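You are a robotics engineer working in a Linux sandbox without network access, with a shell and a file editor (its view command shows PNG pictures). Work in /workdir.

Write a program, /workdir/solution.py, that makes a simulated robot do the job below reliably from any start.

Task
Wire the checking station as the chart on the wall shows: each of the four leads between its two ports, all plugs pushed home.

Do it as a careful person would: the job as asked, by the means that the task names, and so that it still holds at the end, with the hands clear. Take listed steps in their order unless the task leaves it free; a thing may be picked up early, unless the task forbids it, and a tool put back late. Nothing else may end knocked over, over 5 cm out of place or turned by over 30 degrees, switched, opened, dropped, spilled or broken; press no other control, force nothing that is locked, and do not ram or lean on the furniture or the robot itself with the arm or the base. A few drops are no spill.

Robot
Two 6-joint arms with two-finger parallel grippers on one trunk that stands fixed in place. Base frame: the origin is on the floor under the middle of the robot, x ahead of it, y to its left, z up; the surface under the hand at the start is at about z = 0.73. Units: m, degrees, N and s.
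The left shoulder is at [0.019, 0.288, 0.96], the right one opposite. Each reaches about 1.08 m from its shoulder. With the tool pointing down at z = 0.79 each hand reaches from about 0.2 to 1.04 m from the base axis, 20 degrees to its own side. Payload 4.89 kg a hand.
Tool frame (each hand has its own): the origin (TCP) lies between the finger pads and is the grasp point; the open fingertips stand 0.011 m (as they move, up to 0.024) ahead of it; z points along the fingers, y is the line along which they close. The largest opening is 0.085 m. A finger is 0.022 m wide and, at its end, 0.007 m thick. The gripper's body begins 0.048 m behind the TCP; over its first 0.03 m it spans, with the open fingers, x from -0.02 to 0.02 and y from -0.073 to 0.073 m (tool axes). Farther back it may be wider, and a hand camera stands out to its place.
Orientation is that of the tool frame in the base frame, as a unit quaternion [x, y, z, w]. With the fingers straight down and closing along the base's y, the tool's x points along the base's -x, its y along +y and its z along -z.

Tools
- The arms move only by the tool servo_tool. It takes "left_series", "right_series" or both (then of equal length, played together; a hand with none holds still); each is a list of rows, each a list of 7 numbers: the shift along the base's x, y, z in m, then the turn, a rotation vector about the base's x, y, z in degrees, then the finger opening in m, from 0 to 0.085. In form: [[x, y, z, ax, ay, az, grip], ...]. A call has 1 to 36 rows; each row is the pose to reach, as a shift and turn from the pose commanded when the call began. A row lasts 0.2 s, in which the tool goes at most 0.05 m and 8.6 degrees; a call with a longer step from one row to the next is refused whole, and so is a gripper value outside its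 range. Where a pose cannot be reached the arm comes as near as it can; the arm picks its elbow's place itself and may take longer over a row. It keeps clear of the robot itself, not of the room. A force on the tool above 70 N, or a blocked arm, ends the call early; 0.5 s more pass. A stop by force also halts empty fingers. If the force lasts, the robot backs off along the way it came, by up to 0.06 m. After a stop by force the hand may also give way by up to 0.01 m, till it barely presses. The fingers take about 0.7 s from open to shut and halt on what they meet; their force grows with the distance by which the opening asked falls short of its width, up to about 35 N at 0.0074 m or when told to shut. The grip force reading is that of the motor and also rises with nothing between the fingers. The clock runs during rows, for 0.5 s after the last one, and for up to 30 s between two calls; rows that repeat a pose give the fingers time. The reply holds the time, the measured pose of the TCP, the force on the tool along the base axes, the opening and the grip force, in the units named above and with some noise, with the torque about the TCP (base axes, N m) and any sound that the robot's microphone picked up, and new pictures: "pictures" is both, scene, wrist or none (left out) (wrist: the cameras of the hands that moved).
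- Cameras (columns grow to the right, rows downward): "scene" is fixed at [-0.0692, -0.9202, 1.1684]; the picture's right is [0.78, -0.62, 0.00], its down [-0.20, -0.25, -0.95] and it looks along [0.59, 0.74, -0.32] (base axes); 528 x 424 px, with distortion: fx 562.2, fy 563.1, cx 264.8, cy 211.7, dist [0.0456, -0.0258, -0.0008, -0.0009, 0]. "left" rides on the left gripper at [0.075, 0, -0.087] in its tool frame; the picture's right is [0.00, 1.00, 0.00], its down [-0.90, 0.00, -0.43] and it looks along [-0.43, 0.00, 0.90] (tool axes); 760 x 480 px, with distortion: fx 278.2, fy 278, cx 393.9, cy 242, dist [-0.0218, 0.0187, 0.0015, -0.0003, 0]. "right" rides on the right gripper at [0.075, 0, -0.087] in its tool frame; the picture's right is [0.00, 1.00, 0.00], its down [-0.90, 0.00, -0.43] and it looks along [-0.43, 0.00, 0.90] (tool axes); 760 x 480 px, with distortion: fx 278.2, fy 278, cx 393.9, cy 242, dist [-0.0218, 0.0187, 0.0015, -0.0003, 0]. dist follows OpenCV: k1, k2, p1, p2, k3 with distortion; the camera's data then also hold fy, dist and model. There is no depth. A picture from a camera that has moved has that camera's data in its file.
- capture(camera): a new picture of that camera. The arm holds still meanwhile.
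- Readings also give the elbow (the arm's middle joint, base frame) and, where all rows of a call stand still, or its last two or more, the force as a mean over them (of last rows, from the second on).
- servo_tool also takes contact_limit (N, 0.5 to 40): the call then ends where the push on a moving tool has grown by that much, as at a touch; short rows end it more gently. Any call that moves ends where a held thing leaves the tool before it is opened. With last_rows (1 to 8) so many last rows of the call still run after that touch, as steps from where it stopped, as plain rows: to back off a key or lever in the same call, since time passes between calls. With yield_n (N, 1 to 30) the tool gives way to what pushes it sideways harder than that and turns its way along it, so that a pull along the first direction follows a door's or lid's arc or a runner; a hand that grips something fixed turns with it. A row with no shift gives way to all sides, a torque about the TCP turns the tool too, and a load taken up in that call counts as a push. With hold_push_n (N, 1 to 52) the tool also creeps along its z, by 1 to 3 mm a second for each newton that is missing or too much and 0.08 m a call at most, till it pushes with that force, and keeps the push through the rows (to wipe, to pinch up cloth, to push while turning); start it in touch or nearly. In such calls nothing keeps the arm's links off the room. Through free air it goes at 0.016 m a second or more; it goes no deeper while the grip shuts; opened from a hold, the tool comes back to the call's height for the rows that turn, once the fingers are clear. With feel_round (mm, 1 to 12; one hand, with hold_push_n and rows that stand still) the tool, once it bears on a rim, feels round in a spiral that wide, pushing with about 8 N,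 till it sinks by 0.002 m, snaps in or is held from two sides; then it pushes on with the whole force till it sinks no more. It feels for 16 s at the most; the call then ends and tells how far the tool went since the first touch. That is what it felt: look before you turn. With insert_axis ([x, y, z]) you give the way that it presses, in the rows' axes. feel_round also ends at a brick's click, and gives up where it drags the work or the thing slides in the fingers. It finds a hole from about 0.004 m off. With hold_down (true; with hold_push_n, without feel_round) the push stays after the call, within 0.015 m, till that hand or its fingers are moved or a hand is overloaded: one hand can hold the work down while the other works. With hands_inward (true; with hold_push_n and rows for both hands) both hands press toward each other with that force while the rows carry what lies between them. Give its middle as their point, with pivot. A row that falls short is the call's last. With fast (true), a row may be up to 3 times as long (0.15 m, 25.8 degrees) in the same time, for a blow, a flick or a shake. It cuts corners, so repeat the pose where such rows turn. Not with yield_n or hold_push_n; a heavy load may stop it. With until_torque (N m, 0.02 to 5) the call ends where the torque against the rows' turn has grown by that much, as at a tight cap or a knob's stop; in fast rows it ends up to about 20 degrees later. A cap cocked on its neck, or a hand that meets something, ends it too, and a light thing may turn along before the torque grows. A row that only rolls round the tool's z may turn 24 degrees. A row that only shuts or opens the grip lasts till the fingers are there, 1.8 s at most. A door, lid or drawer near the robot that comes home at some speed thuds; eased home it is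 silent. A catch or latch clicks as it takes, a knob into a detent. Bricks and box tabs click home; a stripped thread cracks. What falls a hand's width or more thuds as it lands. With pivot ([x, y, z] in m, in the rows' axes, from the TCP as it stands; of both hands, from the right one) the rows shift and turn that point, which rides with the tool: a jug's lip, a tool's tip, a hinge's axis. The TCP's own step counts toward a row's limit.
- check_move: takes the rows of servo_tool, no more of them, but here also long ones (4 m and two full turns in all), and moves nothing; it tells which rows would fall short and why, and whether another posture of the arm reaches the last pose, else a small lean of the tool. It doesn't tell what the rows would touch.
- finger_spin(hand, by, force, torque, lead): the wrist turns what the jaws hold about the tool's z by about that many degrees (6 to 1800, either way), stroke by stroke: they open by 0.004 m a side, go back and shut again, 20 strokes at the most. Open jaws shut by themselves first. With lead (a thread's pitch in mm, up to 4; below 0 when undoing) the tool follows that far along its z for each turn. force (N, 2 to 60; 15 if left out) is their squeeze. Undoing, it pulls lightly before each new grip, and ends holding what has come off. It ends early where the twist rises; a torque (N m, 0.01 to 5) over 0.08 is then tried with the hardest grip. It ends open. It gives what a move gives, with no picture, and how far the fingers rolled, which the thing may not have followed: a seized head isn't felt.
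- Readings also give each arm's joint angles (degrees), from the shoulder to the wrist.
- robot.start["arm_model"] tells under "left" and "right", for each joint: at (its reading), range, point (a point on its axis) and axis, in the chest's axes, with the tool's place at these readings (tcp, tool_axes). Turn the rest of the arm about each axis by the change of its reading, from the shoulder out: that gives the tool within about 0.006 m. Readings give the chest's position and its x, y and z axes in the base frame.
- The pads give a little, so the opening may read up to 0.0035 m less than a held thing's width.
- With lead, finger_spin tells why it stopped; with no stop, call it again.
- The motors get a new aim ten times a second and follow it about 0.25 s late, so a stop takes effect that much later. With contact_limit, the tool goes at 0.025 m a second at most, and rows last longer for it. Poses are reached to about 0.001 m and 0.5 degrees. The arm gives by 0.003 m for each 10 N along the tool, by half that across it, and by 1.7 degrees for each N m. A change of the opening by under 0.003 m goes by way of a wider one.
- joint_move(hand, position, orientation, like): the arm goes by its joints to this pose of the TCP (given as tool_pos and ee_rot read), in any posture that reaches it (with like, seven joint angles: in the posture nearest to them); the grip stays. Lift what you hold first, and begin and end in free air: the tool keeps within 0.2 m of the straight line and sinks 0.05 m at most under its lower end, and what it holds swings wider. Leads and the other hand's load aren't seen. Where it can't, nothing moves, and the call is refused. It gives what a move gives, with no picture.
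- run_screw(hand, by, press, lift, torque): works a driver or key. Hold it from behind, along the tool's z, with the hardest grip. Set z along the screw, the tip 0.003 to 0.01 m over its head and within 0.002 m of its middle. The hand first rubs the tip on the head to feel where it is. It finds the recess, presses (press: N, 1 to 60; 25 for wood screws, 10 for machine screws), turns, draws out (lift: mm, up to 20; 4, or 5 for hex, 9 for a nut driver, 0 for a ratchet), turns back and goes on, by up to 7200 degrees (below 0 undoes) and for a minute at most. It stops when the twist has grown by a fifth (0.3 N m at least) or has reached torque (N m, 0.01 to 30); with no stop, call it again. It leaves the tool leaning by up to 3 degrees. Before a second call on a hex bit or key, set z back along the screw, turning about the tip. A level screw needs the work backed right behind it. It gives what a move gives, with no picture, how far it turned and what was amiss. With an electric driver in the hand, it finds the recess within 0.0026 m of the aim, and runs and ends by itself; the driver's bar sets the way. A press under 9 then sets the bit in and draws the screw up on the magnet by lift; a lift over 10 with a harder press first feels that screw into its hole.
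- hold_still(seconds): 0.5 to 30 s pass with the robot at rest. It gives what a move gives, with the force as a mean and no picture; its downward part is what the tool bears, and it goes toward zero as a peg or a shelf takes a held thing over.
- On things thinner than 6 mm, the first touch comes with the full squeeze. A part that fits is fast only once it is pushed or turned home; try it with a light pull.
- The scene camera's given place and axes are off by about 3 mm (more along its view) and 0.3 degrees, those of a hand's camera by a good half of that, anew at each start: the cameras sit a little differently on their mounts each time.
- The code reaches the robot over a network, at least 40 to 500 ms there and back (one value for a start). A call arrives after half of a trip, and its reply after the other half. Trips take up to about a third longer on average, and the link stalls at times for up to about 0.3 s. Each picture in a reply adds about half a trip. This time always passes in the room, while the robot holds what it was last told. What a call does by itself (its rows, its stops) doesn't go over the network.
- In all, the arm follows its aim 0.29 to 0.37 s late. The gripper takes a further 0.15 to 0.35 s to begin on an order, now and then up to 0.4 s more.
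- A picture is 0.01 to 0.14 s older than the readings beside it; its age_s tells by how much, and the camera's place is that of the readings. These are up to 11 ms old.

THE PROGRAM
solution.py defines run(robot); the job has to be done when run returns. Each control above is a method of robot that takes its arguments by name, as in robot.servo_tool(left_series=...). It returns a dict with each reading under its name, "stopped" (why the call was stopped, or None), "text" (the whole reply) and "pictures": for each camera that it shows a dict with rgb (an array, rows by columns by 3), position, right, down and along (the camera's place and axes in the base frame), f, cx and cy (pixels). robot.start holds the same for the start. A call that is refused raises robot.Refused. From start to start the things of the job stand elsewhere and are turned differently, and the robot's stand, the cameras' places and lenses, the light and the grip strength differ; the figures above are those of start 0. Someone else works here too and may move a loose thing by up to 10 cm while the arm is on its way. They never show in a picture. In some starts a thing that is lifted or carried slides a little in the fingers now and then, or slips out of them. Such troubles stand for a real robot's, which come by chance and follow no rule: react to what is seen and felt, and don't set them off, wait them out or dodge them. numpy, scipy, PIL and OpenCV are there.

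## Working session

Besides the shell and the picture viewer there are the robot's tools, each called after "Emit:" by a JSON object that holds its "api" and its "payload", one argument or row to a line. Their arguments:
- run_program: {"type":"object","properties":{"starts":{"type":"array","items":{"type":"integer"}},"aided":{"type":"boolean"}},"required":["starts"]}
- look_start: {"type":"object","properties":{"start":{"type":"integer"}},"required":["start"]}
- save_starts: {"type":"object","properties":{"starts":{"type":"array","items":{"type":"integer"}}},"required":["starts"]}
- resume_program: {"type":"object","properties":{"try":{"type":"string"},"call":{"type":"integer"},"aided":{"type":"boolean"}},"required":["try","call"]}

Start 0 reads:
time: 0.0
left_tool_pos: [0.5464, 0.1267, 1.0868]
left_ee_rot: [-0.001, 1.0, 0.0, 0.0]
left_wrist_force: [-0.7, 0.5, -0.2]
left_moment: [-0.02, 0.01, 0.0]
left_width: 0.0852
left_grasp_force: 0.0
left_joint angles: [17.5, 8.5, 0.0, 89.0, 97.6, 90.0, 17.5]
left_elbow: [0.1192, 0.3979, 1.3816]
right_tool_pos: [0.5221, -0.3974, 1.0805]
right_ee_rot: [-0.001, 1.0, -0.001, 0.0]
right_wrist_force: [-0.3, 0.0, 0.4]
right_moment: [0.04, 0.03, 0.02]
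right_width: 0.0852
right_grasp_force: 0.1
right_joint angles: [-14.0, -6.1, 0.0, 104.9, 98.9, 90.1, -14.1]
right_elbow: [0.0164, -0.4013, 1.3831]
chest position: [-0.0, 0.0002, 0.9601]
chest axes: [[1.0, 0.0004, 0.0], [-0.0004, 1.0, 0.0], [0.0, 0.0, 1.0]]
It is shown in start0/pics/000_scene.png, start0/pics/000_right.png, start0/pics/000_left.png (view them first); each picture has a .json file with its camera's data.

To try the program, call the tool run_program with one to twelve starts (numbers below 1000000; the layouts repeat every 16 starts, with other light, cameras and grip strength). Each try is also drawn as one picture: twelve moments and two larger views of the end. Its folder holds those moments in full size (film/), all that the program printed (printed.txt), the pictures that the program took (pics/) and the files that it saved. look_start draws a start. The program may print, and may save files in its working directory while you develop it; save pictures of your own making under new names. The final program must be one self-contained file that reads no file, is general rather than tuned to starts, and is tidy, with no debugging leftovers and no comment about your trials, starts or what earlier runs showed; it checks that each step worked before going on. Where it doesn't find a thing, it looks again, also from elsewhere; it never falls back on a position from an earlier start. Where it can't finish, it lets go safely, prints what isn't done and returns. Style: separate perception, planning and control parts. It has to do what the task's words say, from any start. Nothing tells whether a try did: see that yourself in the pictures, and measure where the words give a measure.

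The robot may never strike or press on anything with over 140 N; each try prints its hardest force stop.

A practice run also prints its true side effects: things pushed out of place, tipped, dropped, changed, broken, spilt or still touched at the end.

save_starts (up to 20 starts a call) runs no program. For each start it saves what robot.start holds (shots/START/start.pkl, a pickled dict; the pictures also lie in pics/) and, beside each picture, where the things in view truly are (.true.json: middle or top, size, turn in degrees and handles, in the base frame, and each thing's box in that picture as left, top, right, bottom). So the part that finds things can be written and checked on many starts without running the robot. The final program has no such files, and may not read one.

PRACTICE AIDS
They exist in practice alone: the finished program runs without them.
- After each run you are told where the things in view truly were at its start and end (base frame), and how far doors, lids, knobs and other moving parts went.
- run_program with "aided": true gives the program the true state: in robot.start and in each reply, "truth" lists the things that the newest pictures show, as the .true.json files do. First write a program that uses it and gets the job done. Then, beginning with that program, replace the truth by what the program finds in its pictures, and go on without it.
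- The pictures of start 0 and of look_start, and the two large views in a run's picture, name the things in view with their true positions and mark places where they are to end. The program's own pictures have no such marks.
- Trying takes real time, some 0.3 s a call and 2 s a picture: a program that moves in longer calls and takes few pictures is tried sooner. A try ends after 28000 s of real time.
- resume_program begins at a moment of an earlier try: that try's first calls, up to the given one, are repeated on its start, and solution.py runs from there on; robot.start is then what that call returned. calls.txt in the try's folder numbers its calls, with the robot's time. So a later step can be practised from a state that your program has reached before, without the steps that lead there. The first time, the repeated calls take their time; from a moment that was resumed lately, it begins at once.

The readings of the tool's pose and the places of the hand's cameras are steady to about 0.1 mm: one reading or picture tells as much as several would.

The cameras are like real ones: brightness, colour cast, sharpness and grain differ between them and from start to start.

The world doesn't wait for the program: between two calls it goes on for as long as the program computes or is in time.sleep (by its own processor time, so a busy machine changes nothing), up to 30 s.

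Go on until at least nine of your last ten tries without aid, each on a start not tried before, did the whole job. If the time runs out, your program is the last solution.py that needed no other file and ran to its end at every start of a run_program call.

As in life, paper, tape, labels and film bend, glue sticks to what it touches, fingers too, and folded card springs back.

```bash
cd /workdir; ls -laR . | head -50; for f in start0/pics/*.json; do echo $f; cat $f; echo; done; nproc; free -g; python3 -c "import cv2, numpy, scipy; print(cv2.__version__, numpy.__version__, scipy.__version__)"
```

```text
.:
total 16
drwxr-xr-x  4 agent agent 4096 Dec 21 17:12 .
drwxr-xr-x 22 root  root  4096 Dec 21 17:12 ..
drwxr-xr-x  2 agent agent 4096 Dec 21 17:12 pics
drwxr-xr-x  3 agent agent 4096 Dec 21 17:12 start0

./pics:
total 8
drwxr-xr-x 2 agent agent 4096 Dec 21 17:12 .
drwxr-xr-x 4 agent agent 4096 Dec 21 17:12 ..

./start0:
total 12
drwxr-xr-x 3 agent agent 4096 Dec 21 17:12 .
drwxr-xr-x 4 agent agent 4096 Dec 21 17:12 ..
drwxr-xr-x 2 agent agent 4096 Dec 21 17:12 pics

./start0/pics:
total 1136
drwxr-xr-x 2 agent agent   4096 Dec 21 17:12 .
drwxr-xr-x 3 agent agent   4096 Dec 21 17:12 ..
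-rw-r--r-- 1 agent agent    272 Jan  1  1970 000_left.json
-rw-r--r-- 1 agent agent 418364 Jan  1  1970 000_left.png
-rw-r--r-- 1 agent agent    275 Jan  1  1970 000_right.json
-rw-r--r-- 1 agent agent 426078 Jan  1  1970 000_right.png
-rw-r--r-- 1 agent agent    280 Jan  1  1970 000_scene.json
-rw-r--r-- 1 agent agent 290349 Jan  1  1970 000_scene.png
start0/pics/000_left.json
{"position": [0.471, 0.1259, 1.1737], "right": [-0.0005, 1.0, -0.0002], "down": [0.9024, 0.0006, 0.431], "along": [0.431, 0.0001, -0.9024], "f": 278.2, "cx": 393.9, "cy": 242.0, "fy": 278.0, "dist": [-0.0218, 0.0187, 0.0015, -0.0003, 0], "model": "radial", "age_s": 0.036}
start0/pics/000_right.json
{"position": [0.4475, -0.3969, 1.1674], "right": [-0.0006, 1.0, -0.0017], "down": [0.9023, 0.0013, 0.431], "along": [0.431, -0.0014, -0.9023], "f": 278.2, "cx": 393.9, "cy": 242.0, "fy": 278.0, "dist": [-0.0218, 0.0187, 0.0015, -0.0003, 0], "model": "radial", "age_s": 0.049}
start0/pics/000_scene.json
{"position": [-0.0692, -0.9202, 1.1684], "right": [0.7815, -0.6239, 0.0], "down": [-0.1976, -0.2475, -0.9485], "along": [0.5918, 0.7413, -0.3167], "f": 562.2, "cx": 264.8, "cy": 211.7, "fy": 563.1, "dist": [0.0456, -0.0258, -0.0008, -0.0009, 0], "model": "radial", "age_s": 0.111}
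2
               total        used        free      shared  buff/cache   available
Mem:               3           0           3           0           0           3
Swap:              0           0           0
4.12.0 2.3.5 1.16.1
```

View /workdir/start0/pics/000_scene.png

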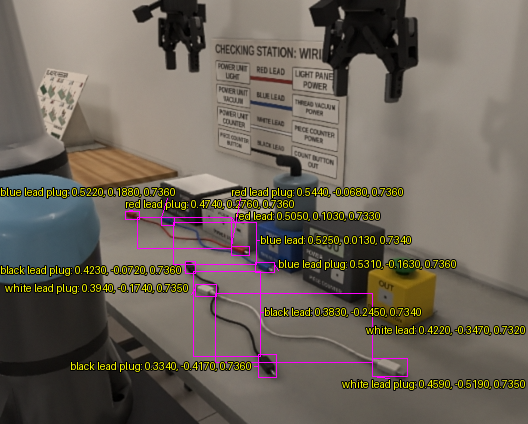

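View /workdir/start0/pics/000_left.png

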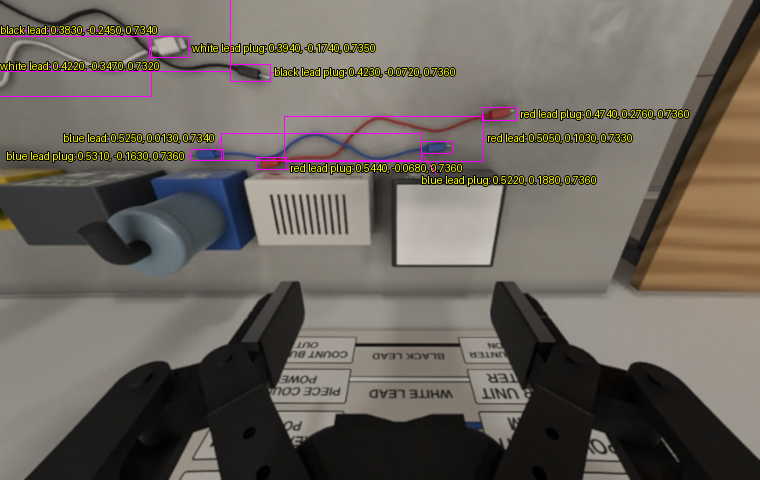

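View /workdir/start0/pics/000_right.png

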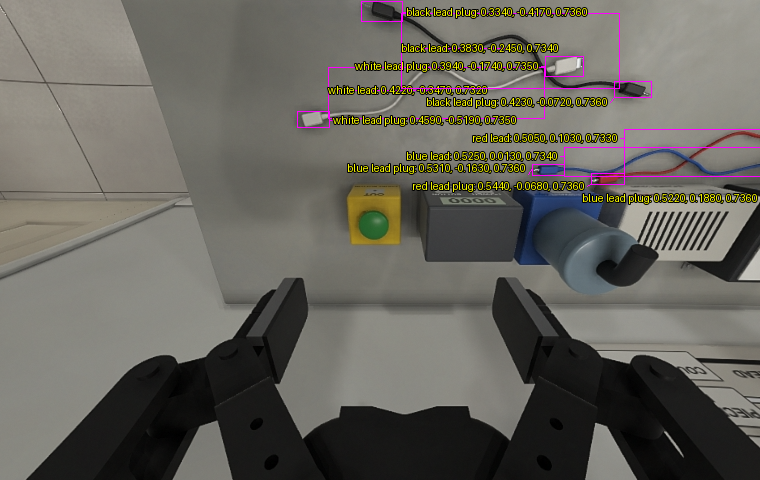

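Emit:
{"api": "save_starts", "payload": {
  "starts": [0,1,2,3,4,5,6,7,8,9,10,11,12,13,14,15]
}}

```text
shots/0: start.pkl, pics/000_scene.true.json, pics/000_right.true.json, pics/000_left.true.json
shots/1: start.pkl, pics/000_scene.true.json, pics/000_right.true.json, pics/000_left.true.json
shots/2: start.pkl, pics/000_scene.true.json, pics/000_right.true.json, pics/000_left.true.json
shots/3: start.pkl, pics/000_scene.true.json, pics/000_right.true.json, pics/000_left.true.json
shots/4: start.pkl, pics/000_scene.true.json, pics/000_right.true.json, pics/000_left.true.json
shots/5: start.pkl, pics/000_scene.true.json, pics/000_right.true.json, pics/000_left.true.json
shots/6: start.pkl, pics/000_scene.true.json, pics/000_right.true.json, pics/000_left.true.json
shots/7: start.pkl, pics/000_scene.true.json, pics/000_right.true.json, pics/000_left.true.json
shots/8: start.pkl, pics/000_scene.true.json, pics/000_right.true.json, pics/000_left.true.json
shots/9: start.pkl, pics/000_scene.true.json, pics/000_right.true.json, pics/000_left.true.json
shots/10: start.pkl, pics/000_scene.true.json, pics/000_right.true.json, pics/000_left.true.json
shots/11: start.pkl, pics/000_scene.true.json, pics/000_right.true.json, pics/000_left.true.json
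shots/12: start.pkl, pics/000_scene.true.json, pics/000_right.true.json, pics/000_left.true.json
shots/13: start.pkl, pics/000_scene.true.json, pics/000_right.true.json, pics/000_left.true.json
shots/14: start.pkl, pics/000_scene.true.json, pics/000_right.true.json, pics/000_left.true.json
shots/15: start.pkl, pics/000_scene.true.json, pics/000_right.true.json, pics/000_left.true.json
```

```bash
cd /workdir; ls -R shots/0; cat shots/0/pics/000_scene.true.json; echo; python3 -c "
import pickle
d=pickle.load(open('shots/0/start.pkl','rb'))
for k,v in d.items():
    if k=='pictures':
        for c,p in v.items(): print(c,{a:(b if a!='rgb' else b.shape) for a,b in p.items()})
    else: print(k,':',v)
"
python3 -c "
import cv2,numpy as np
for g in range(4):
    ims=[cv2.resize(cv2.imread(f'shots/{i}/pics/000_scene.png'),None,fx=1.8,fy=1.8,interpolation=cv2.INTER_CUBIC) for i in range(4*g,4*g+4)]
    cv2.imwrite(f'/tmp/m{g}.png',np.vstack([np.hstack(ims[:2]),np.hstack(ims[2:])]))
"
```

```text
shots/0:
pics
start.pkl

shots/0/pics:
000_left.json
000_left.png
000_left.true.json
000_right.json
000_right.png
000_right.true.json
000_scene.json
000_scene.png
000_scene.true.json
{"time_s": 0.0, "things": [{"name": "red lead", "centre": [0.505, 0.103, 0.733], "corners": [[0.479, 0.255, 0.736], [0.54, -0.046, 0.736], [0.54, -0.046, 0.736], [0.479, 0.255, 0.736]], "top_z": 0.736, "box": [137, 217, 231, 248]}, {"name": "red lead plug", "centre": [0.474, 0.276, 0.736], "size": [0.013, 0.013, 0.048], "yaw": 11.0, "tilt": 90, "foot_top_z": [0.73, 0.743], "box": [125, 211, 139, 219]}, {"name": "red lead plug", "centre": [0.544, -0.068, 0.736], "size": [0.013, 0.013, 0.048], "yaw": -169.0, "tilt": 90, "foot_top_z": [0.73, 0.743], "box": [231, 246, 249, 255]}, {"name": "blue lead", "centre":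 [0.525, 0.013, 0.734], "corners": [[0.525, 0.166, 0.736], [0.53, -0.142, 0.736], [0.53, -0.142, 0.736], [0.525, 0.166, 0.736]], "top_z": 0.736, "box": [173, 222, 256, 264]}, {"name": "blue lead plug", "centre": [0.522, 0.188, 0.736], "size": [0.013, 0.013, 0.048], "yaw": 7.0, "tilt": 90, "foot_top_z": [0.73, 0.743], "box": [161, 217, 174, 225]}, {"name": "blue lead plug", "centre": [0.531, -0.163, 0.736], "size": [0.013, 0.013, 0.048], "yaw": -178.0, "tilt": 90, "foot_top_z": [0.73, 0.743], "box": [255, 262, 274, 272]}, {"name": "white lead", "centre": [0.422, -0.347, 0.732], "corners": [[0.398, -0.195, 0.735], [0.455, -0.498, 0.735], [0.455, -0.498, 0.735], [0.398, -0.195, 0.735]], "top_z": 0.735, "box": [215, 293, 372, 362]}, {"name": "white lead plug", "centre": [0.394, -0.174, 0.735], "size": [0.017, 0.011, 0.047], "yaw": 11.0, "tilt": 90, "foot_top_z": [0.73, 0.741], "box": [195, 284, 216, 296]}, {"name": "white lead plug", "centre": [0.459, -0.519, 0.735], "size": [0.017, 0.011, 0.047], "yaw": -169.0, "tilt": 90, "foot_top_z": [0.73, 0.741], "box": [372, 358, 407, 376]}, {"name": "black lead", "centre": [0.383, -0.245, 0.734], "corners": [[0.34, -0.394, 0.736], [0.34, -0.394, 0.736], [0.417, -0.095, 0.736], [0.417, -0.095, 0.736]], "top_z": 0.739, "box": [193, 271, 260, 356]}, {"name": "black lead plug", "centre": [0.423, -0.072, 0.736], "size": [0.013, 0.013, 0.052], "yaw": -14.0, "tilt": 90, "foot_top_z": [0.73, 0.743], "box": [185, 261, 195, 273]}, {"name": "black lead plug", "centre": [0.334, -0.417, 0.736], "size": [0.013, 0.013, 0.052], "yaw": 166.0, "tilt": 90, "foot_top_z": [0.73, 0.743], "box": [258, 354, 276, 377]}]}
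stopped : None
text : time: 0.0
left_tool_pos: [0.5464, 0.1267, 1.0868]
left_ee_rot: [-0.001, 1.0, 0.0, 0.0]
left_wrist_force: [-0.7, 0.5, -0.2]
left_moment: [-0.02, 0.01, 0.0]
left_width: 0.0852
left_grasp_force: 0.0
left_joint angles: [17.5, 8.5, 0.0, 89.0, 97.6, 90.0, 17.5]
left_elbow: [0.1192, 0.3979, 1.3816]
right_tool_pos: [0.5221, -0.3974, 1.0805]
right_ee_rot: [-0.001, 1.0, -0.001, 0.0]
right_wrist_force: [-0.3, 0.0, 0.4]
right_moment: [0.04, 0.03, 0.02]
right_width: 0.0852
right_grasp_force: 0.1
right_joint angles: [-14.0, -6.1, 0.0, 104.9, 98.9, 90.1, -14.1]
right_elbow: [0.0164, -0.4013, 1.3831]
chest position: [-0.0, 0.0002, 0.9601]
chest axes: [[1.0, 0.0004, 0.0], [-0.0004, 1.0, 0.0], [0.0, 0.0, 1.0]]
time : 0.0
left_tool_pos : [0.5464, 0.1267, 1.0868]
left_ee_rot : [-0.001, 1.0, 0.0, 0.0]
left_wrist_force : [-0.7, 0.5, -0.2]
left_moment : [-0.02, 0.01, 0.0]
left_width : 0.0852
left_grasp_force : 0.0
left_joint angles : [17.5, 8.5, 0.0, 89.0, 97.6, 90.0, 17.5]
left_elbow : [0.1192, 0.3979, 1.3816]
right_tool_pos : [0.5221, -0.3974, 1.0805]
right_ee_rot : [-0.001, 1.0, -0.001, 0.0]
right_wrist_force : [-0.3, 0.0, 0.4]
right_moment : [0.04, 0.03, 0.02]
right_width : 0.0852
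right_grasp_force : 0.1
right_joint angles : [-14.0, -6.1, 0.0, 104.9, 98.9, 90.1, -14.1]
right_elbow : [0.0164, -0.4013, 1.3831]
chest position : [-0.0, 0.0002, 0.9601]
chest axes : [[1.0, 0.0004, 0.0], [-0.0004, 1.0, 0.0], [0.0, 0.0, 1.0]]
scene {'position': array([-0.0692, -0.9202,  1.1684]), 'right': array([ 0.7815, -0.6239,  0.    ]), 'down': array([-0.1976, -0.2475, -0.9485]), 'along': array([ 0.5918,  0.7413, -0.3167]), 'f': 562.2, 'cx': 264.8, 'cy': 211.7, 'fy': 563.1, 'dist': array([ 0.0456, -0.0258, -0.0008, -0.0009,  0.    ]), 'model': 'radial', 'age_s': 0.111, 'rgb': (424, 528, 3)}
right {'position': array([ 0.4475, -0.3969,  1.1674]), 'right': array([-6.0e-04,  1.0e+00, -1.7e-03]), 'down': array([0.9023, 0.0013, 0.431 ]), 'along': array([ 0.431 , -0.0014, -0.9023]), 'f': 278.2, 'cx': 393.9, 'cy': 242.0, 'fy': 278.0, 'dist': array([-0.0218,  0.0187,  0.0015, -0.0003,  0.    ]), 'model': 'radial', 'age_s': 0.049, 'rgb': (480, 760, 3)}
left {'position': array([0.471 , 0.1259, 1.1737]), 'right': array([-5.e-04,  1.e+00, -2.e-04]), 'down': array([9.024e-01, 6.000e-04, 4.310e-01]), 'along': array([ 4.310e-01,  1.000e-04, -9.024e-01]), 'f': 278.2, 'cx': 393.9, 'cy': 242.0, 'fy': 278.0, 'dist': array([-0.0218,  0.0187,  0.0015, -0.0003,  0.    ]), 'model': 'radial', 'age_s': 0.036, 'rgb': (480, 760, 3)}
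arm_model : {'left': {'at': [17.47, 8.55, 0.0, 89.03, 97.6, 89.99, 17.51], 'range': [[-170.0, 170.0], [-95.0, 112.0], [0.0, 0.0], [2.0, 164.0], [-66.0, 273.0], [-170.0, 170.0], [-175.0, 175.0]], 'point': [[0.06, 0.42, 0.0], [0.0186, 0.2884, 0.0], [0.0186, 0.2884, 0.0], [0.1182, 0.3943, 0.4203], [0.4888, 0.2777, 0.3686], [0.4507, 0.1565, 0.3686], [0.5461, 0.1265, 0.2686]], 'axis': [[0.0, 0.0, -1.0], [0.3003, 0.9538, 0.0], [0.0, 0.0, 0.0], [0.3003, 0.9538, 0.0], [-0.3003, -0.9538, 0.0], [0.9538, -0.3003, 0.0003], [-0.0002, 0.0003, 1.0]], 'slides': [False, False, False, False, False, False, False], 'tcp': [0.5461, 0.1264, 0.1266], 'tool_axes': [[-1.0, -0.0005, -0.0002], [-0.0005, 1.0, -0.0003], [0.0002, -0.0003, -1.0]]}, 'right': {'at': [-14.04, -6.05, 0.0, 104.86, 98.86, 90.1, -14.08], 'range': [[-170.0, 170.0], [-95.0, 112.0], [0.0, 0.0], [2.0, 164.0], [-66.0, 273.0], [-170.0, 170.0], [-175.0, 175.0]], 'point': [[0.06, -0.42, 0.0], [0.0935, -0.2861, 0.0], [0.0935, -0.2861, 0.0], [0.0182, -0.4023, 0.4226], [0.394, -0.4963, 0.3626], [0.4249, -0.3731, 0.3626], [0.5219, -0.3976, 0.2627]], 'axis': [[0.0, 0.0, 1.0], [0.2426, 0.9701, 0.0], [0.0, 0.0, 0.0], [0.2426, 0.9701, 0.0], [-0.2426, -0.9701, 0.0], [-0.9701, 0.2426, -0.0008], [0.0003, -0.0018, -1.0]], 'slides': [False, False, False, False, False, False, False], 'tcp': [0.522, -0.3978, 0.1206], 'tool_axes': [[-1.0, -0.0007, -0.0003], [-0.0007, 1.0, -0.0018], [0.0003, -0.0018, -1.0]]}}
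```

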